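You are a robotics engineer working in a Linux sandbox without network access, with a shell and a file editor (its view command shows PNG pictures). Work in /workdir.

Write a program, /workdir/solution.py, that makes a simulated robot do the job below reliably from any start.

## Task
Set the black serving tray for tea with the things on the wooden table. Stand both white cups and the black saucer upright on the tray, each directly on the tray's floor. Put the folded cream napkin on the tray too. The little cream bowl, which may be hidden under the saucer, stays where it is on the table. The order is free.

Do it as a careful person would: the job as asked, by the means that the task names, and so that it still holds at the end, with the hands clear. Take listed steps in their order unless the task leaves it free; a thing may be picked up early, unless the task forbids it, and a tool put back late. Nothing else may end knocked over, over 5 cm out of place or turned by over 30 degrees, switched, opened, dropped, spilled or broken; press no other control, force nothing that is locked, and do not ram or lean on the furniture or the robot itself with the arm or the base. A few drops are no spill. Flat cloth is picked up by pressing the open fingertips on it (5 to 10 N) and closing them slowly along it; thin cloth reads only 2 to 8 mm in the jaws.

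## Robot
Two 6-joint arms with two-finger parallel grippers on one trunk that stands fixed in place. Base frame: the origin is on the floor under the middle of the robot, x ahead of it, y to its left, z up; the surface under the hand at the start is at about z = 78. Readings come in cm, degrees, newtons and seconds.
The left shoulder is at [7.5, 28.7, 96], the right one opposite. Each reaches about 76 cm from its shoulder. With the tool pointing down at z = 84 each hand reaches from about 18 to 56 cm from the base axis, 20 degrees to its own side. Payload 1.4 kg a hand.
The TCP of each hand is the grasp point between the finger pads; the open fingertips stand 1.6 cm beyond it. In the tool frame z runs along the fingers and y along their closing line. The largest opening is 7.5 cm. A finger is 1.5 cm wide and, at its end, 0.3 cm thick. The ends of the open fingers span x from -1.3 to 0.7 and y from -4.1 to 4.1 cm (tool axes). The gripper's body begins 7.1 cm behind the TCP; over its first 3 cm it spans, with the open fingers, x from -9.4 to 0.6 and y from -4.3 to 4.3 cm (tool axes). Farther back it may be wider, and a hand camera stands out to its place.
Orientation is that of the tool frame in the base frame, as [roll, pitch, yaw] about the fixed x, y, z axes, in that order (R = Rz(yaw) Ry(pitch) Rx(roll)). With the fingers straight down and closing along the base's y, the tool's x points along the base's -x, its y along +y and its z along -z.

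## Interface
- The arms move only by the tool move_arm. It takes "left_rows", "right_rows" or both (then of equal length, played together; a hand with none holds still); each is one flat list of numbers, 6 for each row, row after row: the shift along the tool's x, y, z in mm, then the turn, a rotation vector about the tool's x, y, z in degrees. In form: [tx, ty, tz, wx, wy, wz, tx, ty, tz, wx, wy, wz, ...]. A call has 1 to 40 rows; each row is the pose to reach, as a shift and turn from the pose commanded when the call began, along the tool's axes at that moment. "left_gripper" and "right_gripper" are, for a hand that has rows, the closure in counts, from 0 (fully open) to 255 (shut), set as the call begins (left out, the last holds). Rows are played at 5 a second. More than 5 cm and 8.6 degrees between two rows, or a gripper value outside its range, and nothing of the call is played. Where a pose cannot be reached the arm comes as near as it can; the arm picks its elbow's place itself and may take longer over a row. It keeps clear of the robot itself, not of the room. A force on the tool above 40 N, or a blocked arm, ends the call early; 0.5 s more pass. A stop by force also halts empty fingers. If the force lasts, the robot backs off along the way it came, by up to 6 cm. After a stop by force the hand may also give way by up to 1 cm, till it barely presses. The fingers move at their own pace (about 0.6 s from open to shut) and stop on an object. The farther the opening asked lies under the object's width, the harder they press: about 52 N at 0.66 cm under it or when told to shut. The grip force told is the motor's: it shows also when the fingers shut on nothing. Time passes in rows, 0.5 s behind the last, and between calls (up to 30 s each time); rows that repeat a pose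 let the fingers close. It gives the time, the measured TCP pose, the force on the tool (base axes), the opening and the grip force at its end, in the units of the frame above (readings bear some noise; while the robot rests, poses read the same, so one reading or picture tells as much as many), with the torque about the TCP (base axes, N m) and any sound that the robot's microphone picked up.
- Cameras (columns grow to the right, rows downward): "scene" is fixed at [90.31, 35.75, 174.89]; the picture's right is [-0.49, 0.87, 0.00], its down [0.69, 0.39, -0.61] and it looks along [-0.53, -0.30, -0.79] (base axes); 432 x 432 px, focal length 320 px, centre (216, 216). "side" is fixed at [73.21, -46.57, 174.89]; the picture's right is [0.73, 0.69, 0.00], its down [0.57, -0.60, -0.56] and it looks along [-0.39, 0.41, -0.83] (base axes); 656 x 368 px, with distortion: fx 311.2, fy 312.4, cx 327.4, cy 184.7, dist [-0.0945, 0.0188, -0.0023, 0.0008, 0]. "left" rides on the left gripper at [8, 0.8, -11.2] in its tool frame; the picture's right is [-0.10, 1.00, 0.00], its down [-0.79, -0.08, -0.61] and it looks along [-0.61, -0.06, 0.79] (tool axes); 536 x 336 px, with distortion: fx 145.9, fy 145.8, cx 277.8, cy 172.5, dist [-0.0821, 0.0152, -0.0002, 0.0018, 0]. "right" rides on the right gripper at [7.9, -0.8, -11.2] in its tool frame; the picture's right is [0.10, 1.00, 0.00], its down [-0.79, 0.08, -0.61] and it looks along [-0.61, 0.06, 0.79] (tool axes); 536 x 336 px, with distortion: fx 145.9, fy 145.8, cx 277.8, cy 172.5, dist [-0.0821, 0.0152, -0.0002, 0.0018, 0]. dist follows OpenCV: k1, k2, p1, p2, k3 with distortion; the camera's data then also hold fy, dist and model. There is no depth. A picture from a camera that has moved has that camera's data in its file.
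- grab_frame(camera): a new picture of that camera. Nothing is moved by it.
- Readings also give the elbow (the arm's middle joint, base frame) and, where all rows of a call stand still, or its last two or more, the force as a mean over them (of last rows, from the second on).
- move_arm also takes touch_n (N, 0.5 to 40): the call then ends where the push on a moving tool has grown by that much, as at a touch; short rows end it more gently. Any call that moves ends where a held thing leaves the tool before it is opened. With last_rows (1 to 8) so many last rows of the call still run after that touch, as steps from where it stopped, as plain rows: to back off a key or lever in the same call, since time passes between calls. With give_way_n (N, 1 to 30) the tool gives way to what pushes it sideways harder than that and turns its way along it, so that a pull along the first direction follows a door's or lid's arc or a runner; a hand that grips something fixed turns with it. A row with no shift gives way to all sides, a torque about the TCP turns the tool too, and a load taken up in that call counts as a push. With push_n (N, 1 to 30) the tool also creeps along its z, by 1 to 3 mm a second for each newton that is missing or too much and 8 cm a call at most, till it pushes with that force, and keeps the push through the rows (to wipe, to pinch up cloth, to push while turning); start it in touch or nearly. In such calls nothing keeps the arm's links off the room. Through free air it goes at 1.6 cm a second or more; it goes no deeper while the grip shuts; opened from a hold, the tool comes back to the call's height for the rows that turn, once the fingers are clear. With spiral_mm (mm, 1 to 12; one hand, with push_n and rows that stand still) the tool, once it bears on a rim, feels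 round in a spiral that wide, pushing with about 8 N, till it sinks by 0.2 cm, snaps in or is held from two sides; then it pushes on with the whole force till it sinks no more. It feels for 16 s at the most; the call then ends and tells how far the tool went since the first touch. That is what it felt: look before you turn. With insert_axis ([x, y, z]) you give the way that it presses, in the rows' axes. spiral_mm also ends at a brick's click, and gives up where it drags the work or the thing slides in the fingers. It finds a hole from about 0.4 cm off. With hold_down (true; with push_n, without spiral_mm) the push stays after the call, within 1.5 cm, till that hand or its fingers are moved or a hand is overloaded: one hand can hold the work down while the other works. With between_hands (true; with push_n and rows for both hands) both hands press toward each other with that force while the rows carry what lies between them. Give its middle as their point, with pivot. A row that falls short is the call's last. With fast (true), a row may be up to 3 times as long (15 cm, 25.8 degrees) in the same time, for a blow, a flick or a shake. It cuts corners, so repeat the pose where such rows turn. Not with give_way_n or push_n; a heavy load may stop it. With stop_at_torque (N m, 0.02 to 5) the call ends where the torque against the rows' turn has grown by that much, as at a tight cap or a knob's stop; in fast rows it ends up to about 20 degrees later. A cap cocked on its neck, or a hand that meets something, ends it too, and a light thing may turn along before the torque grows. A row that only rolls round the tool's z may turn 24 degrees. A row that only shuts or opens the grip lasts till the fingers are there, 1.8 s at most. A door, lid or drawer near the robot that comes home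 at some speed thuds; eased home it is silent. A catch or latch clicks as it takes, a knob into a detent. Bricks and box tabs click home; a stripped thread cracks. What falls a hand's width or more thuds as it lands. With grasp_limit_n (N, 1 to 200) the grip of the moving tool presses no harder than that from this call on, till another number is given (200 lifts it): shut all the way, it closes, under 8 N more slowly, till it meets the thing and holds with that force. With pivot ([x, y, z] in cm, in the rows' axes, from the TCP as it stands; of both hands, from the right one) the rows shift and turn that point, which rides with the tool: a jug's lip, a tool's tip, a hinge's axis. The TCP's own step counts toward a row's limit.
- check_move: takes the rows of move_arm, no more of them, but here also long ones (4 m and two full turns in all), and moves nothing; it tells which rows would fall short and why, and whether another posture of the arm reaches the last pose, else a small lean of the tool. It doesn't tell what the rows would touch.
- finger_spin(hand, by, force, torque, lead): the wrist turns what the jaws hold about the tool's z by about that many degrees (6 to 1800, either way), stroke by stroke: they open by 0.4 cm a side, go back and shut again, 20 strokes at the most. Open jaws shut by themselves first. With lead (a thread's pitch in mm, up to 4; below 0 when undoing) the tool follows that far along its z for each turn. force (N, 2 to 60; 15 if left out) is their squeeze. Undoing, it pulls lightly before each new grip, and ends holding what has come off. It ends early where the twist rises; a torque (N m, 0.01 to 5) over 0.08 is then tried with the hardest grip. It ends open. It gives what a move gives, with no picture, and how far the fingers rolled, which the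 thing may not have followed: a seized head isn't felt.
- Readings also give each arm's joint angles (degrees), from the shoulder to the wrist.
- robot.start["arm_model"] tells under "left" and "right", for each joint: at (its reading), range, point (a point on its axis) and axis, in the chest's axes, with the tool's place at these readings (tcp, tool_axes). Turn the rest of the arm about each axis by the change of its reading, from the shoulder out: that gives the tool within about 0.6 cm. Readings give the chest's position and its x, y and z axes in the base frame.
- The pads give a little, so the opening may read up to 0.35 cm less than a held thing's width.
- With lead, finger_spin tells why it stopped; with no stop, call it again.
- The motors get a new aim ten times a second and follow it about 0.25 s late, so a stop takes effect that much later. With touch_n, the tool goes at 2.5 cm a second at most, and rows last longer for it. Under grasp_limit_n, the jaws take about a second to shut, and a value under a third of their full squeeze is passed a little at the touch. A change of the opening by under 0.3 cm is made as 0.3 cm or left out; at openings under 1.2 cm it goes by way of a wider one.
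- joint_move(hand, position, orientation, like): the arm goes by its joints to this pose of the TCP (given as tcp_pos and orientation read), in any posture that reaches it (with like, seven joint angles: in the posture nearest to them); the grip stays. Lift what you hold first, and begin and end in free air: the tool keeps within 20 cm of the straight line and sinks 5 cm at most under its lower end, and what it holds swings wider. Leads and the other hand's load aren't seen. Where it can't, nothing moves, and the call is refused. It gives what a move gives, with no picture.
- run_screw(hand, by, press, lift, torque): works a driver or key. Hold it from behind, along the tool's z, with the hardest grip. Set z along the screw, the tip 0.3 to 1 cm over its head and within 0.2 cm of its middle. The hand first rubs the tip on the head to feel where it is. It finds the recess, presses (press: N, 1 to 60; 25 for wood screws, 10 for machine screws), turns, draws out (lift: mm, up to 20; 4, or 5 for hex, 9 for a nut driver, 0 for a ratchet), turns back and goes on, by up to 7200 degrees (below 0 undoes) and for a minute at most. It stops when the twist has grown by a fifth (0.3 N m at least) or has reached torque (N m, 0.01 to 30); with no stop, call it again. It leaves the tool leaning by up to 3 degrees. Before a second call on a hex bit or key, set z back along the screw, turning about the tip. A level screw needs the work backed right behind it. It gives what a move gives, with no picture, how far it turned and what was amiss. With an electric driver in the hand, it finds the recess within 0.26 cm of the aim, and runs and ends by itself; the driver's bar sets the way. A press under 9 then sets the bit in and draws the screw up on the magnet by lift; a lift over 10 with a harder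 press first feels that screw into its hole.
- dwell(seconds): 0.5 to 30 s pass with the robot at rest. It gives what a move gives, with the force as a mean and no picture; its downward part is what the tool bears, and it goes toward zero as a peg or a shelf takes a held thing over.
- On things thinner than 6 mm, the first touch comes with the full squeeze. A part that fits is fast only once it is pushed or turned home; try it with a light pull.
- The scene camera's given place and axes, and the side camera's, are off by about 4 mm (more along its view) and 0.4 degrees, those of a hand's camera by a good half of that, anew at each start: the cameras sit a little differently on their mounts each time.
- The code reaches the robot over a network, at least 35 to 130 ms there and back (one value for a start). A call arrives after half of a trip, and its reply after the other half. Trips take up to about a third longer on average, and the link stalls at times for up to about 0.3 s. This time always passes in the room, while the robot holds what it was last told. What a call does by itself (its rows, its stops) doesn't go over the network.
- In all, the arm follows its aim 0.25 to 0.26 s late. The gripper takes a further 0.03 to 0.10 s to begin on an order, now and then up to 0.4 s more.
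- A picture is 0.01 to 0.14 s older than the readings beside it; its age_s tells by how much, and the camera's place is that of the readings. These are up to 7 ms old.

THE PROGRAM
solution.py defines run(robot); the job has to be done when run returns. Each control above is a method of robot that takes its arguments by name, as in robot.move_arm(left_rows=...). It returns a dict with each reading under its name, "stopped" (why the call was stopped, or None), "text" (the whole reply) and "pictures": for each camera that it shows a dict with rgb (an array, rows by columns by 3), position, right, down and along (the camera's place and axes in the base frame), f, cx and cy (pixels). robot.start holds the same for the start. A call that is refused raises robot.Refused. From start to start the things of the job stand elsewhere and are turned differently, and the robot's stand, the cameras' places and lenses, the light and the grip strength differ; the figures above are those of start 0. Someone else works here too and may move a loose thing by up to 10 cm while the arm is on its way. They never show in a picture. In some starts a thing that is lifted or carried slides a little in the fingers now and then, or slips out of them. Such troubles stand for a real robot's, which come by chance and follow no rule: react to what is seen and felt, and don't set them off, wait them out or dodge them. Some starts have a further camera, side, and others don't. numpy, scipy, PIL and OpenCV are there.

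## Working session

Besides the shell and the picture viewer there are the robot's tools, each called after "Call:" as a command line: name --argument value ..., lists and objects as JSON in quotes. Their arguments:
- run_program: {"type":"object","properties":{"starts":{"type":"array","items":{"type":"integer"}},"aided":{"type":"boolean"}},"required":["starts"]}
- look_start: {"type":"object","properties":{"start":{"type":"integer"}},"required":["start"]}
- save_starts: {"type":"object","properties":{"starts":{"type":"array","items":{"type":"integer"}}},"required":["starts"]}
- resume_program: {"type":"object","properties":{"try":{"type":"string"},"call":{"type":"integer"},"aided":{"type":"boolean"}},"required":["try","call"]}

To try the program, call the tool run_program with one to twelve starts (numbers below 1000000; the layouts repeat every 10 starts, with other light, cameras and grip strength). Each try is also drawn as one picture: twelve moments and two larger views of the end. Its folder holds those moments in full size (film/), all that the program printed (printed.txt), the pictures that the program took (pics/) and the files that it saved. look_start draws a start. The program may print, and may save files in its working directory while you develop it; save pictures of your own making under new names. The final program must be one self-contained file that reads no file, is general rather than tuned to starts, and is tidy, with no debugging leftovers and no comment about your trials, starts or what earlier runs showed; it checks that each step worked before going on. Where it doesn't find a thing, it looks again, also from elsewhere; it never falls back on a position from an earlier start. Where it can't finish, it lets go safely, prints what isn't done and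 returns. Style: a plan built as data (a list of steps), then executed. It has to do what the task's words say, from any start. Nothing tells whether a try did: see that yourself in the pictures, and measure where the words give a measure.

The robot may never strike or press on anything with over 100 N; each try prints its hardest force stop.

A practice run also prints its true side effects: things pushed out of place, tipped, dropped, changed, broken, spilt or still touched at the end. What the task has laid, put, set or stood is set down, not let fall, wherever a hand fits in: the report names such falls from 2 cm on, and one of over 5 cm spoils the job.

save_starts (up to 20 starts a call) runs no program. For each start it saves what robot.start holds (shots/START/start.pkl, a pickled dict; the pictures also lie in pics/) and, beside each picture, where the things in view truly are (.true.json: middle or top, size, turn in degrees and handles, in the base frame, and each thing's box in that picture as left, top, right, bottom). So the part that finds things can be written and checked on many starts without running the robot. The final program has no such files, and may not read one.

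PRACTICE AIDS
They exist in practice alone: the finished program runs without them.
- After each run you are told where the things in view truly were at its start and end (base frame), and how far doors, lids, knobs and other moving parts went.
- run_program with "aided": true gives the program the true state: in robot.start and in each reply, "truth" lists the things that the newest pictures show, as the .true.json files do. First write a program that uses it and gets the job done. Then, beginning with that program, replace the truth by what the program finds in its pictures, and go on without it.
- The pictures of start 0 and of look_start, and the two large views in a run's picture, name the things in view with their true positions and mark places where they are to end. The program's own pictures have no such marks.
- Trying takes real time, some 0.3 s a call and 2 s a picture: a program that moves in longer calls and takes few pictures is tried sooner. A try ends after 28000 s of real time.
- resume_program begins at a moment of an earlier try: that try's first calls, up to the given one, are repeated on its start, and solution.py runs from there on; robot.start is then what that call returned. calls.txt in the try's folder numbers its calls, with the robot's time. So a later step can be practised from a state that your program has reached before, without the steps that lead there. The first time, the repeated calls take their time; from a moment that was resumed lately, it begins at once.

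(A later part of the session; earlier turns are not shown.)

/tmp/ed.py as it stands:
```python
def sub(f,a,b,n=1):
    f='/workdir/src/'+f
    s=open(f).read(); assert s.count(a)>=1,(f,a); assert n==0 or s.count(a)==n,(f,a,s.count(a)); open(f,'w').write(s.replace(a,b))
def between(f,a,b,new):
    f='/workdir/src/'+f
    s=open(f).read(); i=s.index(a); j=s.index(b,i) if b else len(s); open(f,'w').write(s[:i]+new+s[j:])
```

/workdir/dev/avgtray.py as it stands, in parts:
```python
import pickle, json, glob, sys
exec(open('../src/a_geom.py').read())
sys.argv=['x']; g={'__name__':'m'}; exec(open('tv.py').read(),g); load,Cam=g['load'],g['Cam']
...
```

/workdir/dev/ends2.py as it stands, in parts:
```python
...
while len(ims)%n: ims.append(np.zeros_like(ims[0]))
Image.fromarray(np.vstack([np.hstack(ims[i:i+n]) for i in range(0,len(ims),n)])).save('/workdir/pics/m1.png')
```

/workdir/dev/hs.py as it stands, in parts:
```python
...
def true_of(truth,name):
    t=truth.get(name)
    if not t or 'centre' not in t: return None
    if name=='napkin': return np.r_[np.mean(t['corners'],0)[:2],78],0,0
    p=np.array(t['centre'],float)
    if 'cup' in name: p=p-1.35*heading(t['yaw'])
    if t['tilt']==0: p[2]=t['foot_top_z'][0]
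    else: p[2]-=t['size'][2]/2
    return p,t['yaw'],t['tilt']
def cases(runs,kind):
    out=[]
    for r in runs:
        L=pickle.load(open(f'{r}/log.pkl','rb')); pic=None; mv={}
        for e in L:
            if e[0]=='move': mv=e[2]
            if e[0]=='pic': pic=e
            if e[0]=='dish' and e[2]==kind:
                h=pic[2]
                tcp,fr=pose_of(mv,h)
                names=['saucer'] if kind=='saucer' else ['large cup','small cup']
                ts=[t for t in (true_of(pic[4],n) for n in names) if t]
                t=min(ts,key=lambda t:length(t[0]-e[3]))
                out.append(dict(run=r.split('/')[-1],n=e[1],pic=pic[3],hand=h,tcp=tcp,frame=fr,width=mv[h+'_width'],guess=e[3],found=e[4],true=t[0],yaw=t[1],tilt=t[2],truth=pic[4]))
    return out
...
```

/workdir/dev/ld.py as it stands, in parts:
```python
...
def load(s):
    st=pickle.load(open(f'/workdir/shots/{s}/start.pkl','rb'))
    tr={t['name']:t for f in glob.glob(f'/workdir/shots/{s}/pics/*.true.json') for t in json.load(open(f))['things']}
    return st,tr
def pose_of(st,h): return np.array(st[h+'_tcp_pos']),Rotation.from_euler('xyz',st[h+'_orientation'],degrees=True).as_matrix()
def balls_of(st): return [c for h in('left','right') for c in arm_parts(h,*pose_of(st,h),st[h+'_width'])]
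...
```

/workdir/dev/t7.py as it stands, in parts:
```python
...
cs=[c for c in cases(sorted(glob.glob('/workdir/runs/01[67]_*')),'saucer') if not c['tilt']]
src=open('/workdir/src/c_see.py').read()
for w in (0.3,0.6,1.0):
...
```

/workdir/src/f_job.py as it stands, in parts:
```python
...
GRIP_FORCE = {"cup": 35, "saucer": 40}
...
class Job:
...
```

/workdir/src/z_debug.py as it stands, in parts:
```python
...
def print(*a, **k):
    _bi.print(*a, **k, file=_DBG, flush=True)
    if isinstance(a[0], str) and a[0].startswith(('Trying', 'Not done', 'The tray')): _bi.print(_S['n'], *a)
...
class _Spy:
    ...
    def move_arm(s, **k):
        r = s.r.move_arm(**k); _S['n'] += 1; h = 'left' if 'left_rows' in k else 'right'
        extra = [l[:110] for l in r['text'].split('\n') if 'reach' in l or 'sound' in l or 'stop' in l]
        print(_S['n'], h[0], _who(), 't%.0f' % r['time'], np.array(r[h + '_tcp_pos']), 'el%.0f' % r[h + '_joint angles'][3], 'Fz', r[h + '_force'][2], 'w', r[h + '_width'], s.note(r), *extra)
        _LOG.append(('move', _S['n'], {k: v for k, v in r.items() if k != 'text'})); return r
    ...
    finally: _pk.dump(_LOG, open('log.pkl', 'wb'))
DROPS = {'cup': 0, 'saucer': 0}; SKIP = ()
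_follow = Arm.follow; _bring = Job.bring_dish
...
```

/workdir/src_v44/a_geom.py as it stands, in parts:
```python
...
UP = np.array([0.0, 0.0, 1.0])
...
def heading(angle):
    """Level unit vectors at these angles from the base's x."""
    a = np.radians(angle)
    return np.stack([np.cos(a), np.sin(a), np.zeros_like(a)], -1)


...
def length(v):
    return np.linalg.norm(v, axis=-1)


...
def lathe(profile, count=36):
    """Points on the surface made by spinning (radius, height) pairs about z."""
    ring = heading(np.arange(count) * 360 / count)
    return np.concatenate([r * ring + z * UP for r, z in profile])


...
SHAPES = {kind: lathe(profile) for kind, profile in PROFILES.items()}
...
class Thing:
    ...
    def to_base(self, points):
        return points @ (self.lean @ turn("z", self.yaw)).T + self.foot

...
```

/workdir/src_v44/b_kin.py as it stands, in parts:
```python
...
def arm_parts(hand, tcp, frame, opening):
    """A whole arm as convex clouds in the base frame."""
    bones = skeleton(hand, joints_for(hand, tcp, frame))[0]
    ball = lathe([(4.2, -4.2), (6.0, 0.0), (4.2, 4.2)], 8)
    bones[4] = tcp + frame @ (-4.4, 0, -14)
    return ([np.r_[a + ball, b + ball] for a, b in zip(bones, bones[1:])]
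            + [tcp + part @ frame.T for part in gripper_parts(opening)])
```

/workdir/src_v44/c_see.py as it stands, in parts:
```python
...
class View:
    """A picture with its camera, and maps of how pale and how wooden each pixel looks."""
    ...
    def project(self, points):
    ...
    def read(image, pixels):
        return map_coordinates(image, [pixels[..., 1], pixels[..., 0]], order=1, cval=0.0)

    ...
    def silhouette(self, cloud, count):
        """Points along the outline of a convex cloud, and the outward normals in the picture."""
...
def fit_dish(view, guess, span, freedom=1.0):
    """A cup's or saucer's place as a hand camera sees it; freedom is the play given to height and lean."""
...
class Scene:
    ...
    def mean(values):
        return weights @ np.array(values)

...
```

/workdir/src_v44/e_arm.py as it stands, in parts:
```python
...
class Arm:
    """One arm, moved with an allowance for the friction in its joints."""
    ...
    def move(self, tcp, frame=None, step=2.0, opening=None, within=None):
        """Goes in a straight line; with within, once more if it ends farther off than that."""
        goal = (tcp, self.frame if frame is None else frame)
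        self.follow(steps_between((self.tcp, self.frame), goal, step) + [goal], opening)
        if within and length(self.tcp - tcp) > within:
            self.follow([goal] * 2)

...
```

```bash
cd /workdir; python3 - <<'E'
exec(open('/tmp/ed.py').read())
sub('z_debug.py',"SKIP = ()","SKIP = (1, 2)")
open('/workdir/src/z_debug.py','a').write('''
SHALLOW = (0, 0, 1.0, 1.8)
_pd = Job.pick_dish; _grip = Arm.grip
def _grip2(s, opening, rows=4, force=200):
    if force == GRIP_FORCE['cup'] and _S.get('shallow'):
        s.move(s.tcp + _S['shallow'] * UP, step=0.5)
    return _grip(s, opening, rows, force)
def _pick2(s, arm, dish, grasp, head):
    _S['shallow'] = float(np.random.default_rng(int(abs(dish.foot[0]) * 1e4)).choice(SHALLOW)) if dish.kind == 'cup' and not dish.leans else 0
    g = _pd(s, arm, dish, grasp, head)
    print('    SHALLOW', _S['shallow'])
    return replace(g, offset=g.offset - _S['shallow'] * UP)
Job.pick_dish = _pick2; Arm.grip = _grip2
''')
E
dev/mk.sh
```

```text
1866 ../solution.py
```

Call:
run_program --starts '[262,263,264,265,266,267,268,269,270,271]' --aided true

```text
start 262: the program ran to its end; ended at 116 s after 50 calls; force stops 0; side effects: none; picture: runs/053_start262/film.png
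truly, at the start (base frame, cm): saucer middle [48.0, -40.0, 82.1], turned -90.0 degrees; tray top [47.1, -0.5, 78.3], turned 14.0 degrees; small cup middle [48.3, 26.9, 81.1], turned 13.0 degrees; large cup middle [32.7, -42.9, 81.4], turned 74.0 degrees; napkin middle [67.9, -33.9, 78.2], its own corners [[66.5, -22.8, 78.1], [67.8, -23.4, 78.4], [66.4, -23.3, 78.2], [68.6, -22.9, 78.2]], 27% lying open; serving tray middle [47.1, -0.5, 79.2], turned 14.0 degrees; tasting bowl middle [48.0, -40.0, 79.5], turned -90.0 degrees
truly, at the end (base frame, cm): saucer middle [48.0, -40.0, 82.1], turned -90.0 degrees; tray top [47.1, -0.5, 78.3], turned 14.0 degrees; small cup middle [56.3, 8.4, 81.4], turned -44.0 degrees; large cup middle [38.9, -10.3, 81.7], turned 74.0 degrees; napkin middle [67.9, -33.9, 78.2], its own corners [[66.5, -22.8, 78.1], [67.8, -23.4, 78.4], [66.4, -23.3, 78.2], [68.6, -22.9, 78.2]], 27% lying open; teaspoon middle [16.5, 61.5, 86.7], turned -4.0 degrees; teaspoon middle [17.0, 66.2, 86.7], turned 3.0 degrees
50 The tray is set.

start 263: the program ran to its end; ended at 135 s after 63 calls; force stops 0; side effects: none; picture: runs/053_start263/film.png
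truly, at the start (base frame, cm): saucer middle [53.0, -40.0, 82.1], turned -90.0 degrees; tray top [50.5, -3.7, 78.3], turned 1.0 degrees; small cup middle [43.0, 26.1, 81.1], turned -143.0 degrees; large cup middle [28.3, -32.3, 81.4], turned 7.0 degrees; napkin middle [72.9, -33.9, 78.2], its own corners [[71.5, -22.8, 78.1], [72.8, -23.4, 78.4], [71.4, -23.3, 78.2], [73.6, -22.9, 78.2]], 27% lying open; serving tray middle [50.5, -3.7, 79.2], turned 1.0 degrees; tasting bowl middle [53.0, -40.0, 79.5], turned -90.0 degrees
truly, at the end (base frame, cm): saucer middle [53.0, -40.0, 82.1], turned -90.0 degrees; tray top [50.5, -3.7, 78.3], turned 1.0 degrees; small cup middle [57.5, 5.4, 81.4], turned 147.0 degrees; large cup middle [39.8, -11.2, 81.7], turned 56.0 degrees; napkin middle [72.9, -33.9, 78.2], its own corners [[71.5, -22.8, 78.1], [72.8, -23.4, 78.4], [71.4, -23.3, 78.2], [73.6, -22.9, 78.2]], 27% lying open; tasting bowl middle [53.0, -40.0, 79.5], turned -90.0 degrees
15 Trying to stand the first cup on the tray: the left arm stopped: stopped in row 4 (left hand): the held thing left the tool; the commanded pose is now the measured one.
63 The tray is set.

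start 264: the program ran to its end; ended at 102 s after 48 calls; force stops 0; side effects: none; picture: runs/053_start264/film.png
truly, at the start (base frame, cm): saucer middle [53.0, -35.0, 82.1], turned -90.0 degrees; tray top [40.4, 6.2, 78.3], turned 175.0 degrees; small cup middle [58.3, 33.3, 81.1], turned -147.0 degrees; large cup middle [32.7, -26.4, 81.4], turned -37.0 degrees; napkin middle [72.9, -28.9, 78.2], its own corners [[71.5, -17.8, 78.1], [72.8, -18.4, 78.4], [71.4, -18.3, 78.2], [73.6, -17.9, 78.2]], 27% lying open; serving tray middle [40.4, 6.2, 79.2], turned 175.0 degrees; tasting bowl middle [53.0, -35.0, 79.5], turned -90.0 degrees
truly, at the end (base frame, cm): saucer middle [53.0, -35.0, 82.1], turned -90.0 degrees; tray top [40.4, 6.2, 78.3], turned 175.0 degrees; small cup middle [50.8, 12.7, 81.4], turned -108.0 degrees; large cup middle [31.1, -0.3, 81.7], turned -40.0 degrees; napkin middle [72.9, -28.9, 78.2], its own corners [[71.5, -17.8, 78.1], [72.8, -18.4, 78.4], [71.4, -18.3, 78.2], [73.6, -17.9, 78.2]], 27% lying open; teaspoon middle [21.5, 66.5, 86.7], turned -4.0 degrees; teaspoon middle [22.0, 71.2, 86.7], turned 3.0 degrees; tasting bowl middle [53.0, -35.0, 79.5], turned -90.0 degrees; sugar bowl lid middle [54.5, 68.5, 93.6], turned -90.0 degrees; sugar bowl middle [54.5, 68.5, 89.2], turned -90.0 degrees
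48 The tray is set.

start 265: the program ran to its end; ended at 134 s after 58 calls; force stops 0; side effects: none; picture: runs/053_start265/film.png
truly, at the start (base frame, cm): saucer middle [53.0, -40.0, 82.1], turned -90.0 degrees; tray top [52.8, -5.1, 78.3], turned -174.0 degrees; small cup middle [52.3, 26.6, 81.1], turned 104.0 degrees; large cup middle [33.0, -31.4, 81.4], turned -108.0 degrees; napkin middle [72.9, -33.9, 78.2], its own corners [[71.5, -22.8, 78.1], [72.8, -23.4, 78.4], [71.4, -23.3, 78.2], [73.6, -22.9, 78.2]], 27% lying open; serving tray middle [52.8, -5.1, 79.2], turned -174.0 degrees; tasting bowl middle [53.0, -40.0, 79.5], turned -90.0 degrees
truly, at the end (base frame, cm): saucer middle [53.0, -40.0, 82.1], turned -90.0 degrees; tray top [52.8, -5.1, 78.3], turned -174.0 degrees; small cup middle [63.1, 5.0, 81.4], turned 49.0 degrees; large cup middle [41.7, -14.6, 81.7], turned -125.0 degrees; napkin middle [72.9, -33.9, 78.2], its own corners [[71.5, -22.8, 78.1], [72.8, -23.4, 78.4], [71.4, -23.3, 78.2], [73.6, -22.9, 78.2]], 27% lying open; teaspoon middle [21.5, 61.5, 86.7], turned -4.0 degrees; teaspoon middle [22.0, 66.2, 86.7], turned 3.0 degrees; tasting bowl middle [53.0, -40.0, 79.5], turned -90.0 degrees; sugar bowl lid middle [54.5, 63.5, 93.6], turned -90.0 degrees; sugar bowl middle [54.5, 63.5, 89.2], turned -90.0 degrees
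9 Trying to stand the first cup on the tray: the hand does not see the cup where it was.
58 The tray is set.

start 266: the program ran to its end; ended at 104 s after 46 calls; force stops 0; side effects: none; picture: runs/053_start266/film.png
truly, at the start (base frame, cm): saucer middle [53.0, -35.0, 82.1], turned -90.0 degrees; tray top [56.3, 3.6, 78.3], turned 176.0 degrees; small cup middle [38.8, 31.5, 81.1], turned -83.0 degrees; large cup middle [32.9, -28.6, 81.4], turned 158.0 degrees; napkin middle [72.9, -28.9, 78.2], its own corners [[71.5, -17.8, 78.1], [72.8, -18.4, 78.4], [71.4, -18.3, 78.2], [73.6, -17.9, 78.2]], 27% lying open; serving tray middle [56.3, 3.6, 79.2], turned 176.0 degrees; tasting bowl middle [53.0, -35.0, 79.5], turned -90.0 degrees
truly, at the end (base frame, cm): saucer middle [53.0, -35.0, 82.1], turned -90.0 degrees; tray top [56.3, 3.6, 78.3], turned 176.0 degrees; small cup middle [55.0, 0.4, 81.4], turned -85.0 degrees; large cup middle [62.6, -6.0, 81.7], turned -142.0 degrees; napkin middle [72.9, -28.9, 78.2], its own corners [[71.5, -17.8, 78.1], [72.8, -18.4, 78.4], [71.4, -18.3, 78.2], [73.6, -17.9, 78.2]], 27% lying open; teaspoon middle [21.5, 66.5, 86.7], turned -4.0 degrees; teaspoon middle [22.0, 71.2, 86.7], turned 3.0 degrees; tasting bowl middle [53.0, -35.0, 79.5], turned -90.0 degrees; sugar bowl lid middle [54.5, 68.5, 93.6], turned -90.0 degrees; sugar bowl middle [54.5, 68.5, 89.2], turned -90.0 degrees
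46 The tray is set.

start 267: the program ran to its end; ended at 109 s after 49 calls; force stops 0; side effects: none; picture: runs/053_start267/film.png
truly, at the start (base frame, cm): saucer middle [53.0, -40.0, 82.1], turned -90.0 degrees; tray top [41.9, -5.4, 78.3], turned -95.0 degrees; small cup middle [43.8, 27.2, 81.1], turned -82.0 degrees; large cup middle [34.2, -36.4, 81.4], turned -27.0 degrees; napkin middle [72.9, -33.9, 78.2], its own corners [[71.5, -22.8, 78.1], [72.8, -23.4, 78.4], [71.4, -23.3, 78.2], [73.6, -22.9, 78.2]], 27% lying open; serving tray middle [41.9, -5.4, 79.2], turned -95.0 degrees; tasting bowl middle [53.0, -40.0, 79.5], turned -90.0 degrees
truly, at the end (base frame, cm): saucer middle [53.0, -40.0, 82.1], turned -90.0 degrees; tray top [41.9, -5.4, 78.3], turned -95.0 degrees; small cup middle [35.0, 5.7, 81.4], turned -151.0 degrees; large cup middle [34.6, -4.7, 81.7], turned -28.0 degrees; napkin middle [72.9, -33.9, 78.2], its own corners [[71.5, -22.8, 78.1], [72.8, -23.4, 78.4], [71.4, -23.3, 78.2], [73.6, -22.9, 78.2]], 27% lying open; teaspoon middle [21.5, 61.5, 86.7], turned -4.0 degrees; teaspoon middle [22.0, 66.2, 86.7], turned 3.0 degrees; tasting bowl middle [53.0, -40.0, 79.5], turned -90.0 degrees; sugar bowl lid middle [54.5, 63.5, 93.6], turned -90.0 degrees; sugar bowl middle [54.5, 63.5, 89.2], turned -90.0 degrees; tea box middle [22.0, 79.0, 125.9], turned -1.0 degrees
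49 The tray is set.

start 268: the program ran to its end; ended at 109 s after 49 calls; force stops 0; side effects: none; picture: runs/053_start268/film.png
truly, at the start (base frame, cm): saucer middle [53.0, -40.0, 82.1], turned -90.0 degrees; tray top [58.2, -3.8, 78.3], turned -9.0 degrees; small cup middle [43.3, 36.6, 81.1], turned -170.0 degrees; large cup middle [36.5, -38.0, 81.4], turned 60.0 degrees; napkin middle [72.9, -33.9, 78.2], its own corners [[71.5, -22.8, 78.1], [72.8, -23.4, 78.4], [71.4, -23.3, 78.2], [73.6, -22.9, 78.2]], 27% lying open; serving tray middle [58.2, -3.8, 79.2], turned -9.0 degrees; tasting bowl middle [53.0, -40.0, 79.5], turned -90.0 degrees
truly, at the end (base frame, cm): saucer middle [53.0, -40.0, 82.1], turned -90.0 degrees; tray top [58.2, -3.8, 78.3], turned -9.0 degrees; small cup middle [48.6, 6.3, 81.4], turned 118.0 degrees; large cup middle [67.2, -12.8, 81.7], turned 46.0 degrees; napkin middle [72.9, -33.9, 78.2], its own corners [[71.5, -22.8, 78.1], [72.8, -23.4, 78.4], [71.4, -23.3, 78.2], [73.6, -22.9, 78.2]], 27% lying open; teaspoon middle [21.5, 61.5, 86.7], turned -4.0 degrees; teaspoon middle [22.0, 66.2, 86.7], turned 3.0 degrees; tasting bowl middle [53.0, -40.0, 79.5], turned -90.0 degrees; sugar bowl lid middle [54.5, 63.5, 93.6], turned -90.0 degrees; sugar bowl middle [54.5, 63.5, 89.2], turned -90.0 degrees; tea box middle [22.0, 79.0, 125.9], turned -1.0 degrees
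49 The tray is set.

start 269: the program ran to its end; ended at 121 s after 54 calls; force stops 0; side effects: none; picture: runs/053_start269/film.png
truly, at the start (base frame, cm): saucer middle [53.0, -35.0, 82.1], turned -90.0 degrees; tray top [44.6, 0.8, 78.3], turned -82.0 degrees; small cup middle [39.5, 41.7, 81.1], turned 90.0 degrees; large cup middle [27.2, -41.5, 81.4], turned 138.0 degrees; napkin middle [72.9, -28.9, 78.2], its own corners [[71.5, -17.8, 78.1], [72.8, -18.4, 78.4], [71.4, -18.3, 78.2], [73.6, -17.9, 78.2]], 27% lying open; serving tray middle [44.6, 0.8, 79.2], turned -82.0 degrees; tasting bowl middle [53.0, -35.0, 79.5], turned -90.0 degrees
truly, at the end (base frame, cm): saucer middle [53.0, -35.0, 82.1], turned -90.0 degrees; tray top [44.6, 0.8, 78.3], turned -82.0 degrees; small cup middle [48.9, 13.1, 81.4], turned 30.0 degrees; large cup middle [36.6, -10.5, 81.7], turned 131.0 degrees; napkin middle [72.9, -28.9, 78.2], its own corners [[71.5, -17.8, 78.1], [72.8, -18.4, 78.4], [71.4, -18.3, 78.2], [73.6, -17.9, 78.2]], 27% lying open; teaspoon middle [21.5, 66.5, 86.7], turned -4.0 degrees; teaspoon middle [22.0, 71.2, 86.7], turned 3.0 degrees; tasting bowl middle [53.0, -35.0, 79.5], turned -90.0 degrees; sugar bowl lid middle [54.5, 68.5, 93.6], turned -90.0 degrees; sugar bowl middle [54.5, 68.5, 89.2], turned -90.0 degrees
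30 Trying to stand the second cup on the tray: the hand does not see the cup where it was.
54 The tray is set.

start 270: the program ran to its end; ended at 142 s after 57 calls; force stops 0; side effects: none; picture: runs/053_start270/film.png
truly, at the start (base frame, cm): saucer middle [53.0, -30.0, 82.1], turned -90.0 degrees; tray top [44.5, 11.0, 78.3], turned -11.0 degrees; small cup middle [42.1, 47.3, 81.1], turned 54.0 degrees; large cup middle [32.7, -29.5, 81.4], turned 135.0 degrees; napkin middle [72.9, -23.9, 78.2], its own corners [[71.5, -12.8, 78.1], [72.8, -13.4, 78.4], [71.4, -13.3, 78.2], [73.6, -12.9, 78.2]], 27% lying open; serving tray middle [44.5, 11.0, 79.2], turned -11.0 degrees; tasting bowl middle [53.0, -30.0, 79.5], turned -90.0 degrees
truly, at the end (base frame, cm): saucer middle [53.0, -30.0, 82.1], turned -90.0 degrees; tray top [44.5, 11.0, 78.3], turned -11.0 degrees; small cup middle [37.1, 20.6, 81.4], turned 10.0 degrees; large cup middle [50.0, 1.7, 81.7], turned 149.0 degrees; napkin middle [72.9, -23.9, 78.2], its own corners [[71.5, -12.8, 78.1], [72.8, -13.4, 78.4], [71.4, -13.3, 78.2], [73.6, -12.9, 78.2]], 27% lying open; teaspoon middle [21.5, 71.5, 86.7], turned -4.0 degrees; teaspoon middle [22.0, 76.2, 86.7], turned 3.0 degrees; tasting bowl middle [53.0, -30.0, 79.5], turned -90.0 degrees
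31 Trying to stand the second cup on the tray: the hand does not see the cup where it was.
57 The tray is set.

start 271: the program ran to its end; ended at 115 s after 52 calls; force stops 0; side effects: none; picture: runs/053_start271/film.png
truly, at the start (base frame, cm): saucer middle [48.0, -40.0, 82.1], turned -90.0 degrees; tray top [37.9, -3.9, 78.3], turned -88.0 degrees; small cup middle [44.5, 30.2, 81.1], turned 136.0 degrees; large cup middle [28.0, -46.1, 81.4], turned 123.0 degrees; napkin middle [67.9, -33.9, 78.2], its own corners [[66.5, -22.8, 78.1], [67.8, -23.4, 78.4], [66.4, -23.3, 78.2], [68.6, -22.9, 78.2]], 27% lying open; tasting bowl middle [48.0, -40.0, 79.5], turned -90.0 degrees; serving tray middle [37.9, -3.9, 79.2], turned -88.0 degrees; teaspoon middle [16.5, 61.5, 86.7], turned -4.0 degrees; sugar bowl lid middle [49.5, 63.5, 93.6], turned -90.0 degrees; sugar bowl middle [49.5, 63.5, 89.2], turned -90.0 degrees; teaspoon middle [17.0, 66.2, 86.7], turned 3.0 degrees
truly, at the end (base frame, cm): saucer middle [48.0, -40.0, 82.1], turned -90.0 degrees; tray top [37.9, -3.9, 78.3], turned -88.0 degrees; small cup middle [29.6, -1.3, 81.4], turned 140.0 degrees; large cup middle [29.0, -14.7, 81.7], turned 132.0 degrees; napkin middle [67.9, -33.9, 78.2], its own corners [[66.5, -22.8, 78.1], [67.8, -23.4, 78.4], [66.4, -23.3, 78.2], [68.6, -22.9, 78.2]], 27% lying open; teaspoon middle [16.5, 61.5, 86.7], turned -4.0 degrees; teaspoon middle [17.0, 66.2, 86.7], turned 3.0 degrees; sugar bowl lid middle [49.5, 63.5, 93.6], turned -90.0 degrees; sugar bowl middle [49.5, 63.5, 89.2], turned -90.0 degrees
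52 The tray is set.
```

```bash
cd /workdir; for d in runs/053_*; do echo $d; grep -B1 -E 'SLID' $d/dbg.txt | grep -v '^--' | cut -c1-150; grep -E 'SHALLOW|TRANSFER' $d/dbg.txt | tr '\n' ' '; echo; done
```

```text
runs/053_start262
    13 DISH [ 36.5 -38.8  85.3] e[ 0.3 -0.3  1.1] y-65 [-3.2  4.3] q0.53 s0.64
    SLID 0.0 nominal 5.4 true hang 5.9 foot 84.1 depth -19.0 left 17 of 21
38 l move<allow_for_sliding t91 [47.  19.7 89.3] el86 Fz -4.3 w 0.57  [small cup [ 50.8  21.1  82.3 -11.    3. ]]
    SLID 2.0 nominal 4.9 true hang 6.9 foot 82.3 depth -4.7 left 8 of 12
    TRANSFER right tilt 9 [-0.3 -4.3  5.1] 60.0 72.0     SHALLOW 0.0     TRANSFER left tilt 9 [-0.3 -4.3  5.1] 300.0 252.0     SHALLOW 1.8 
runs/053_start263
    31 DISH [56.5 16.3 82.6] e[ 1.8  0.2 -0.1] y-158 [-1.3 -6.1] q0.32 s0.74
    SLID 0.0 nominal 4.4 true hang 4.7 foot 82.6 depth -4.1 left 7 of 14
    51 DISH [ 37.  -23.6  83.3] e[-0.1 -0.5  0.7] y-34 [0.1 0.6] q0.51 s0.64
    SLID 0.0 nominal 5.5 true hang 5.6 foot 82.5 depth -4.4 left 8 of 18
    TRANSFER left tilt 40 [-0.2 -4.3  4.9] 48.0 348.0     SHALLOW 1.0     TRANSFER left tilt 40 [-0.2 -4.3  4.9] 12.0 348.0     SHALLOW 0.0     TRANSFER right tilt 9 [-0.3 -4.3  5.1] 12.0 60.0     SHALLOW 0.0 
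runs/053_start264
    16 DISH [57.5 24.2 81.5] e[ 0.9 -0.   0.2] y129 [-3.1 -1.2] q0.38 s0.68
    SLID 0.0 nominal 4.4 true hang 5.4 foot 81.3 depth -4.0 left 9 of 15
    37 DISH [ 34.1 -13.7  81.6] e[-0.5 -1.3  1.1] y40 [-3.5  5.9] q0.53 s0.71
    SLID 0.0 nominal 5.6 true hang 6.9 foot 80.5 depth -4.3 left 8 of 16
    TRANSFER left tilt 21 [-0.3  4.3  5. ] 24.0 60.0     SHALLOW 1.0     TRANSFER right tilt 9 [-0.3  4.3  5.1] 12.0 12.0     SHALLOW 1.0 
runs/053_start265
    24 DISH [63.6 15.2 81.9] e[ 2.6 -0.  -1. ] y-76 [ 2.5 -2.6] q0.35 s0.79
    SLID 0.0 nominal 4.4 true hang 4.5 foot 82.8 depth -4.1 left 7 of 15
48 r move<allow_for_sliding t112 [ 40.6 -27.9  90.2] el90 Fz -3.6 w 0.48  [large cup [  37.   -26.6   81.1 -108.    10. ]]
    SLID 1.4 nominal 6.0 true hang 9.0 foot 81.1 depth -4.4 left 9 of 12
    TRANSFER left tilt 40 [-0.2 -4.3  4.9] 0.0 300.0     TRANSFER left tilt 40 [-0.2 -4.3  4.9] 0.0 300.0     SHALLOW 0.0     TRANSFER right tilt 9 [-0.3 -4.3  5.1] 84.0 60.0     SHALLOW 1.0 
runs/053_start266
    15 DISH [ 54.5 -17.5  80.3] e[ 0.7 -1.2 -0. ] y163 [-2.9  3. ] q0.28 s0.89
    SLID 0.0 nominal 5.2 true hang 6.9 foot 80.3 depth -4.7 left 8 of 21
    35 DISH [48.  24.1 82.7] e[ 0.3 -0.2  0.1] y77 [-0.6  0.6] q0.37 s0.65
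    SLID 0.0 nominal 4.9 true hang 5.0 foot 82.6 depth -5.1 left 13 of 21
    TRANSFER right tilt 48 [-0.2  4.3  4.9] 312.0 12.0     SHALLOW 1.8     TRANSFER left tilt 21 [-0.3  4.3  5. ] 36.0 24.0     SHALLOW 0.0 
runs/053_start267
    15 DISH [ 34.6 -32.1  82.3] e[-0.5 -0.2  1.4] y27 [-0.8  1.7] q0.57 s0.75
    SLID 0.0 nominal 6.0 true hang 7.2 foot 81.0 depth -5.1 left 16 of 19
37 l move<allow_for_sliding t83 [43.6 28.2 87.3] el84 Fz -2.0 w 0.69  [small cup [ 43.4  24.3  82.5 -91.    1. ]]
    SLID 1.0 nominal 4.6 true hang 4.7 foot 82.5 depth -8.6 left 15 of 18
    TRANSFER right tilt 9 [-0.3  4.3  5.1] 0.0 0.0     SHALLOW 1.0     TRANSFER left tilt 9 [-0.3  4.3  5.1] 0.0 288.0     SHALLOW 0.0 
runs/053_start268
    15 DISH [ 40.5 -38.4  85.1] e[ 0.2 -0.1  1.2] y-58 [ 1.3 -2.1] q0.40 s0.81
    SLID 0.0 nominal 5.9 true hang 7.0 foot 84.0 depth -21.1 left 21 of 24
38 l move<allow_for_sliding t88 [49.2 12.8 87.5] el78 Fz -4.3 w 0.68  [small cup [ 50.6  17.   82.8 138.    3. ]]
    SLID 0.6 nominal 4.5 true hang 4.7 foot 82.8 depth -4.9 left 7 of 19
    TRANSFER right tilt 40 [-0.2  4.3  4.9] 60.0 48.0     SHALLOW 1.0     TRANSFER left tilt 21 [-0.3 -4.3  5. ] 24.0 324.0     SHALLOW 0.0 
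runs/053_start269
15 l move<allow_for_sliding t34 [43.6 22.8 87.9] el85 Fz -1.8 w 0.72  [small cup [45.9 25.7 83.3 52.   1. ]]
    SLID 0.9 nominal 4.4 true hang 4.5 foot 83.3 depth -2.9 left 8 of 16
    43 DISH [ 39.5 -25.8  82.8] e[-0.1  0.5  0.6] y-131 [-2.9  1.5] q0.50 s0.69
    SLID 0.0 nominal 5.1 true hang 5.3 foot 82.2 depth -4.5 left 8 of 22
    TRANSFER left tilt 9 [-0.3 -4.3  5.1] 0.0 312.0     SHALLOW 0.0     TRANSFER right tilt 9 [-0.3 -4.3  5.1] 72.0 72.0     TRANSFER right tilt 21 [-0.3  4.3  5. ] 312.0 312.0     SHALLOW 0.0 
runs/053_start270
16 l move<allow_for_sliding t38 [40.  26.1 89. ] el101 Fz -4.0 w 0.57  [small cup [41.3 30.1 82.8 21.   5. ]]
    SLID 1.2 nominal 4.9 true hang 6.1 foot 82.8 depth -3.7 left 8 of 17
    46 DISH [ 41.1 -32.9  85.5] e[-0.1 -0.2  0.7] y-150 [ 3.4 -2.3] q0.44 s0.74
    SLID 0.0 nominal 5.3 true hang 6.1 foot 84.8 depth -27.9 left 20 of 22
    TRANSFER left tilt 9 [-0.3 -4.3  5.1] 0.0 336.0     SHALLOW 1.0     TRANSFER right tilt 40 [-0.2 -4.3  4.9] 48.0 48.0     TRANSFER right tilt 30 [-0.3 -4.3  5. ] 48.0 48.0     SHALLOW 1.0 
runs/053_start271
16 r move<allow_for_sliding t34 [ 37.7 -33.4  89.7] el103 Fz -2.3 w 0.53  [large cup [ 34.1 -31.1  81.6 131.    2. ]]
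    SLID 0.8 nominal 6.1 true hang 8.0 foot 81.6 depth -5.1 left 10 of 20
42 l move<allow_for_sliding t93 [48.9 23.2 91.4] el67 Fz -3.9 w 0.43  [small cup [ 45.9  23.3  82.2 141.   22. ]]
    SLID 3.0 nominal 5.6 true hang 9.2 foot 82.2 depth -5.6 left 18 of 22
    TRANSFER right tilt 9 [-0.3 -4.3  5.1] 60.0 60.0     SHALLOW 1.8     TRANSFER left tilt 21 [-0.3  4.3  5. ] 288.0 288.0     SHALLOW 1.8 
```

```bash
cd /workdir; cat dev/hs.py; cat > dev/t60.py <<'E'
import pickle, glob, sys
src=''.join(open(f'/workdir/src/{n}').read() for n in ('a_geom.py','b_kin.py','c_see.py','d_plan.py','e_arm.py'))
exec(src)
np.set_printoptions(precision=1, suppress=True, linewidth=170)
def true(t):
    p=np.array(t['centre'],float); p=p-1.35*heading(t['yaw'])
    if t['tilt']==0: p[2]=t['foot_top_z'][0]
    else: p[2]-=t['size'][2]/2
    return p
data=[]
for d in sorted(glob.glob('runs/05[2-9]_*')):
    try: L=pickle.load(open(d+'/log.pkl','rb'))
    except Exception: continue
    last=None
    for i,e in enumerate(L):
        if e[0]=='move': last=e[2]
        if e[0]=='pic' and 'allow_for_sliding' in e[5]:
            sl=next(x for x in L[i:] if x[0]=='slid')
            hand=e[2]
            tcp=np.array(last[hand+'_tcp_pos']); fr=Rotation.from_euler('xyz',last[hand+'_orientation'],degrees=True).as_matrix()
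            name=min(('large cup','small cup'),key=lambda n: length(true(e[4][n])[:2]-tcp[:2]))
            data.append(dict(d=d,hand=hand,pic=e[3],tcp=tcp,frame=fr,width=last[hand+'_width'],gf=sl[2],go=sl[3],name=name,t=e[4][name]))
pickle.dump(data,open('dev/slid.pkl','wb')); print(len(data))
ims=[]
for x in data:
    im=np.ascontiguousarray(x['pic']['rgb'][...,:3]).copy(); cv2.putText(im,x['d'][-3:]+' '+x['name'],(5,20),0,0.7,(255,0,0),2); ims.append(cv2.resize(im,(402,252)))
while len(ims)%4: ims.append(ims[0]*0)
cv2.imwrite('pics/m1.png',np.vstack([np.hstack(ims[i:i+4]) for i in range(0,len(ims),4)])[...,::-1])
print(data[0]['t'])
E
export OMP_NUM_THREADS=1 OPENBLAS_NUM_THREADS=1; python3 dev/t60.py
```

```text
exec(open('/workdir/dev/ld.py').read())
def true_of(truth,name):
    t=truth.get(name)
    if not t or 'centre' not in t: return None
    if name=='napkin': return np.r_[np.mean(t['corners'],0)[:2],78],0,0
    p=np.array(t['centre'],float)
    if 'cup' in name: p=p-1.35*heading(t['yaw'])
    if t['tilt']==0: p[2]=t['foot_top_z'][0]
    else: p[2]-=t['size'][2]/2
    return p,t['yaw'],t['tilt']
def cases(runs,kind):
    out=[]
    for r in runs:
        L=pickle.load(open(f'{r}/log.pkl','rb')); pic=None; mv={}
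        for e in L:
            if e[0]=='move': mv=e[2]
            if e[0]=='pic': pic=e
            if e[0]=='dish' and e[2]==kind:
                h=pic[2]
                tcp,fr=pose_of(mv,h)
                names=['saucer'] if kind=='saucer' else ['large cup','small cup']
                ts=[t for t in (true_of(pic[4],n) for n in names) if t]
                t=min(ts,key=lambda t:length(t[0]-e[3]))
                out.append(dict(run=r.split('/')[-1],n=e[1],pic=pic[3],hand=h,tcp=tcp,frame=fr,width=mv[h+'_width'],guess=e[3],found=e[4],true=t[0],yaw=t[1],tilt=t[2],truth=pic[4]))
    return out
def view_of(c): return View(c['pic'],arm_parts(c['hand'],c['tcp'],c['frame'],c['width'])[-5:-1])
def draw(v,things,scale=2,gamma=0.6,text=''):
    im=(255*(v.rgb/255.)**gamma).astype(np.uint8)
    im=cv2.resize(im,None,fx=scale,fy=scale,interpolation=cv2.INTER_CUBIC)
    for cloud,col in things:
        p=(v.project(v.silhouette(cloud,60)[0])+.5)*scale-.5
        for q in p: cv2.circle(im,(int(round(q[0])),int(round(q[1]))),1,col,-1)
    cv2.putText(im,text,(5,20),0,.6,(255,255,0),2)
    return im
def save(ims,n,f):
    while len(ims)%n: ims.append(ims[0]*0)
    cv2.imwrite(f,np.vstack([np.hstack(ims[i:i+n]) for i in range(0,len(ims),n)])[...,::-1])
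21
{'name': 'large cup', 'centre': [42.3, -20.8, 85.9], 'size': [12.2, 9.5, 6.9], 'yaw': 69.0, 'tilt': 7, 'foot_top_z': [81.6, 90.3], 'handles': [[44.5, -15.5, 86.1]]}
```

View /workdir/pics/m1.png

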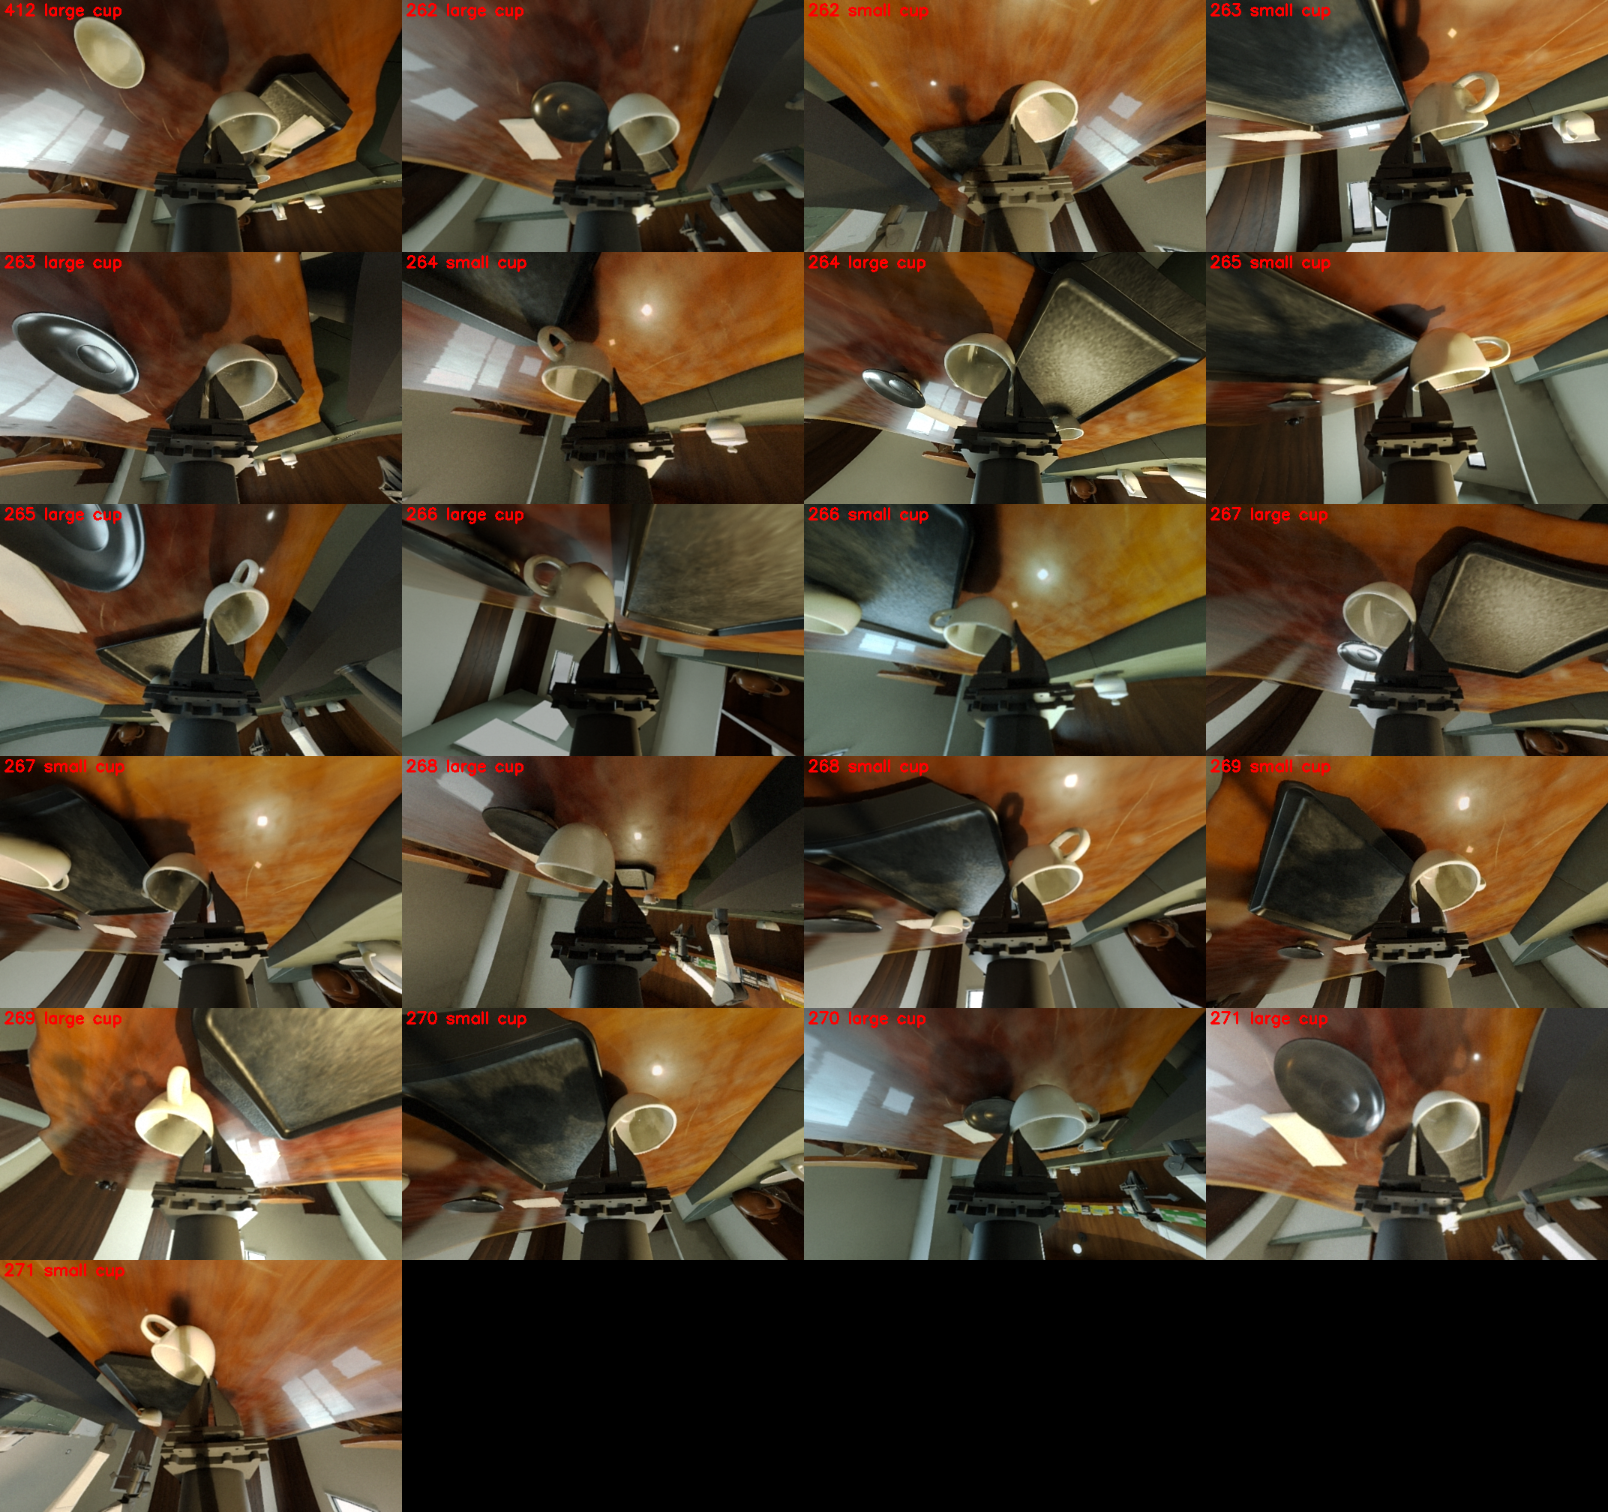

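```bash
cd /workdir; cat > dev/t61.py <<'E'
import pickle, glob, sys
src=''.join(open(f'/workdir/src/{n}').read() for n in ('a_geom.py','b_kin.py','c_see.py','d_plan.py','e_arm.py'))
exec(src)
np.set_printoptions(precision=1, suppress=True, linewidth=170)
data=pickle.load(open('dev/slid.pkl','rb'))
def true(t):
    p=np.array(t['centre'],float); p=p-1.35*heading(t['yaw'])
    if t['tilt']==0: p[2]=t['foot_top_z'][0]
    else: p[2]-=t['size'][2]/2
    return p
ims=[];E=[]
for x in data:
    v=View(x['pic'],arm_parts(x['hand'],x['tcp'],x['frame'],x['width'])[-5:-1])
    lean=x['frame']@x['gf'].T; foot=x['tcp']-lean@x['go']
    f=fit_dish(v,Thing('cup',foot-UP,lean=lean),1.4,1.6)
    A=foot[2]-f.thing.foot[2]
    rim=f.thing.to_base(5.0*UP); n=lean[:,0]
    s=((foot-v.place)@n)/((rim-v.place)@n)
    sc=np.clip(s,0.93,1.07)
    B=foot[2]-(v.place+sc*(f.thing.foot-v.place))[2]
    # wall between the fingers: scale so that the wall is at tool y=0
    m=x['frame'][:,1]
    T=foot[2]-true(x['t'])[2]
    print(x['d'][-3:],x['name'][:5],'tilt %2.0f'%np.degrees(np.arccos(-x['gf'][2,2])),'true %.1f'%T,'cup tilt %2d'%x['t']['tilt'],'A %.1f'%(A-T),'B %.1f'%(B-T),'s %.3f'%s,'q %.2f'%f.quality, (f.thing.foot-foot)@lean)
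    E.append((A-T,B-T))
    im=cv2.resize(v.rgb,None,fx=2,fy=2,interpolation=cv2.INTER_CUBIC)
    for p in list(v.project(v.silhouette(f.thing.to_base(SHAPES['cup']),60)[0]))+list(v.project(f.thing.to_base(lathe([(4.42,6.6)])))):
        cv2.circle(im,(int(2*p[0]+.5),int(2*p[1]+.5)),1,(0,0,255),-1)
    c=(2*v.project(f.thing.to_base(4*UP))).astype(int); ims.append(im[max(c[1]-130,0):max(c[1]-130,0)+260,c[0]-130:c[0]+130].copy())
print(np.mean(E,0),np.std(E,0).round(2).tolist())
while len(ims)%7: ims.append(ims[0]*0)
cv2.imwrite('pics/m1.png',np.vstack([np.hstack(ims[i:i+7]) for i in range(0,len(ims),7)])[...,::-1])
E
export OMP_NUM_THREADS=1 OPENBLAS_NUM_THREADS=1; python3 dev/t61.py
```

```text
412 large tilt  9 true 0.3 cup tilt  7 A -0.7 B -1.0 s 0.976 q 0.42 [-0.3 -0.4  0.4]
262 large tilt  9 true 0.5 cup tilt  6 A -1.1 B -1.6 s 0.966 q 0.53 [-0.1 -0.5  0.7]
262 small tilt 11 true 1.9 cup tilt  2 A 0.1 B -0.3 s 0.974 q 0.55 [ 0.2  0.1 -2. ]
263 small tilt 42 true 0.3 cup tilt  3 A 0.1 B -0.4 s 0.935 q 0.32 [ 1.4 -0.  -0.4]
263 large tilt  8 true 0.1 cup tilt  2 A -0.7 B -0.8 s 0.997 q 0.51 [-0.  -0.6  0.6]
264 small tilt 22 true 0.9 cup tilt  1 A -0.2 B -0.8 s 0.952 q 0.38 [ 0.6 -0.3 -0.7]
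264 large tilt  8 true 1.4 cup tilt  3 A -1.1 B -0.9 s 1.013 q 0.53 [-0.6  0.1 -0.3]
265 small tilt 39 true 0.1 cup tilt  1 A 1.0 B 0.3 s 0.902 q 0.35 [ 1.6  1.  -1.1]
265 large tilt 10 true 3.0 cup tilt 10 A -1.5 B -0.3 s 1.069 q 0.57 [-0.5 -0.9 -1.4]
266 large tilt 46 true 1.7 cup tilt  1 A 0.0 B -0.7 s 0.927 q 0.28 [ 1.  -0.9 -1.8]
266 small tilt 19 true 0.1 cup tilt  2 A -0.1 B -0.7 s 0.953 q 0.37 [ 0.5  0.2 -0.1]
267 large tilt 11 true 1.1 cup tilt  2 A -1.4 B -0.6 s 1.051 q 0.57 [-0.6 -0.2  0.3]
267 small tilt  6 true 0.1 cup tilt  1 A 0.9 B -0.2 s 0.914 q 0.50 [ 0.6 -0.  -1. ]
268 large tilt 43 true 1.1 cup tilt  3 A -1.2 B -0.8 s 1.042 q 0.40 [-0.3  0.1  0.1]
268 small tilt 20 true 0.1 cup tilt  3 A 0.5 B -0.2 s 0.951 q 0.44 [ 0.7 -0.6 -0.6]
269 small tilt  6 true 0.1 cup tilt  1 A 0.9 B -0.3 s 0.882 q 0.50 [ 0.9 -0.8 -0.9]
269 large tilt 19 true 0.3 cup tilt  1 A -0.6 B -0.1 s 1.034 q 0.50 [-0.4  0.3  0.3]
270 small tilt 11 true 1.2 cup tilt  5 A -0.0 B -1.2 s 0.930 q 0.49 [ 0.5 -0.4 -1.2]
270 large tilt 29 true 0.8 cup tilt  3 A -0.7 B -0.1 s 1.052 q 0.44 [-0.3  0.  -0.2]
271 large tilt  7 true 2.0 cup tilt  2 A -1.2 B -0.2 s 1.055 q 0.54 [-0.6 -0.5 -0.8]
271 small tilt 21 true 3.7 cup tilt 21 A 0.0 B 0.5 s 1.030 q 0.52 [-1.   2.1 -3.6]
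[-0.3 -0.5] [0.75, 0.48]
```

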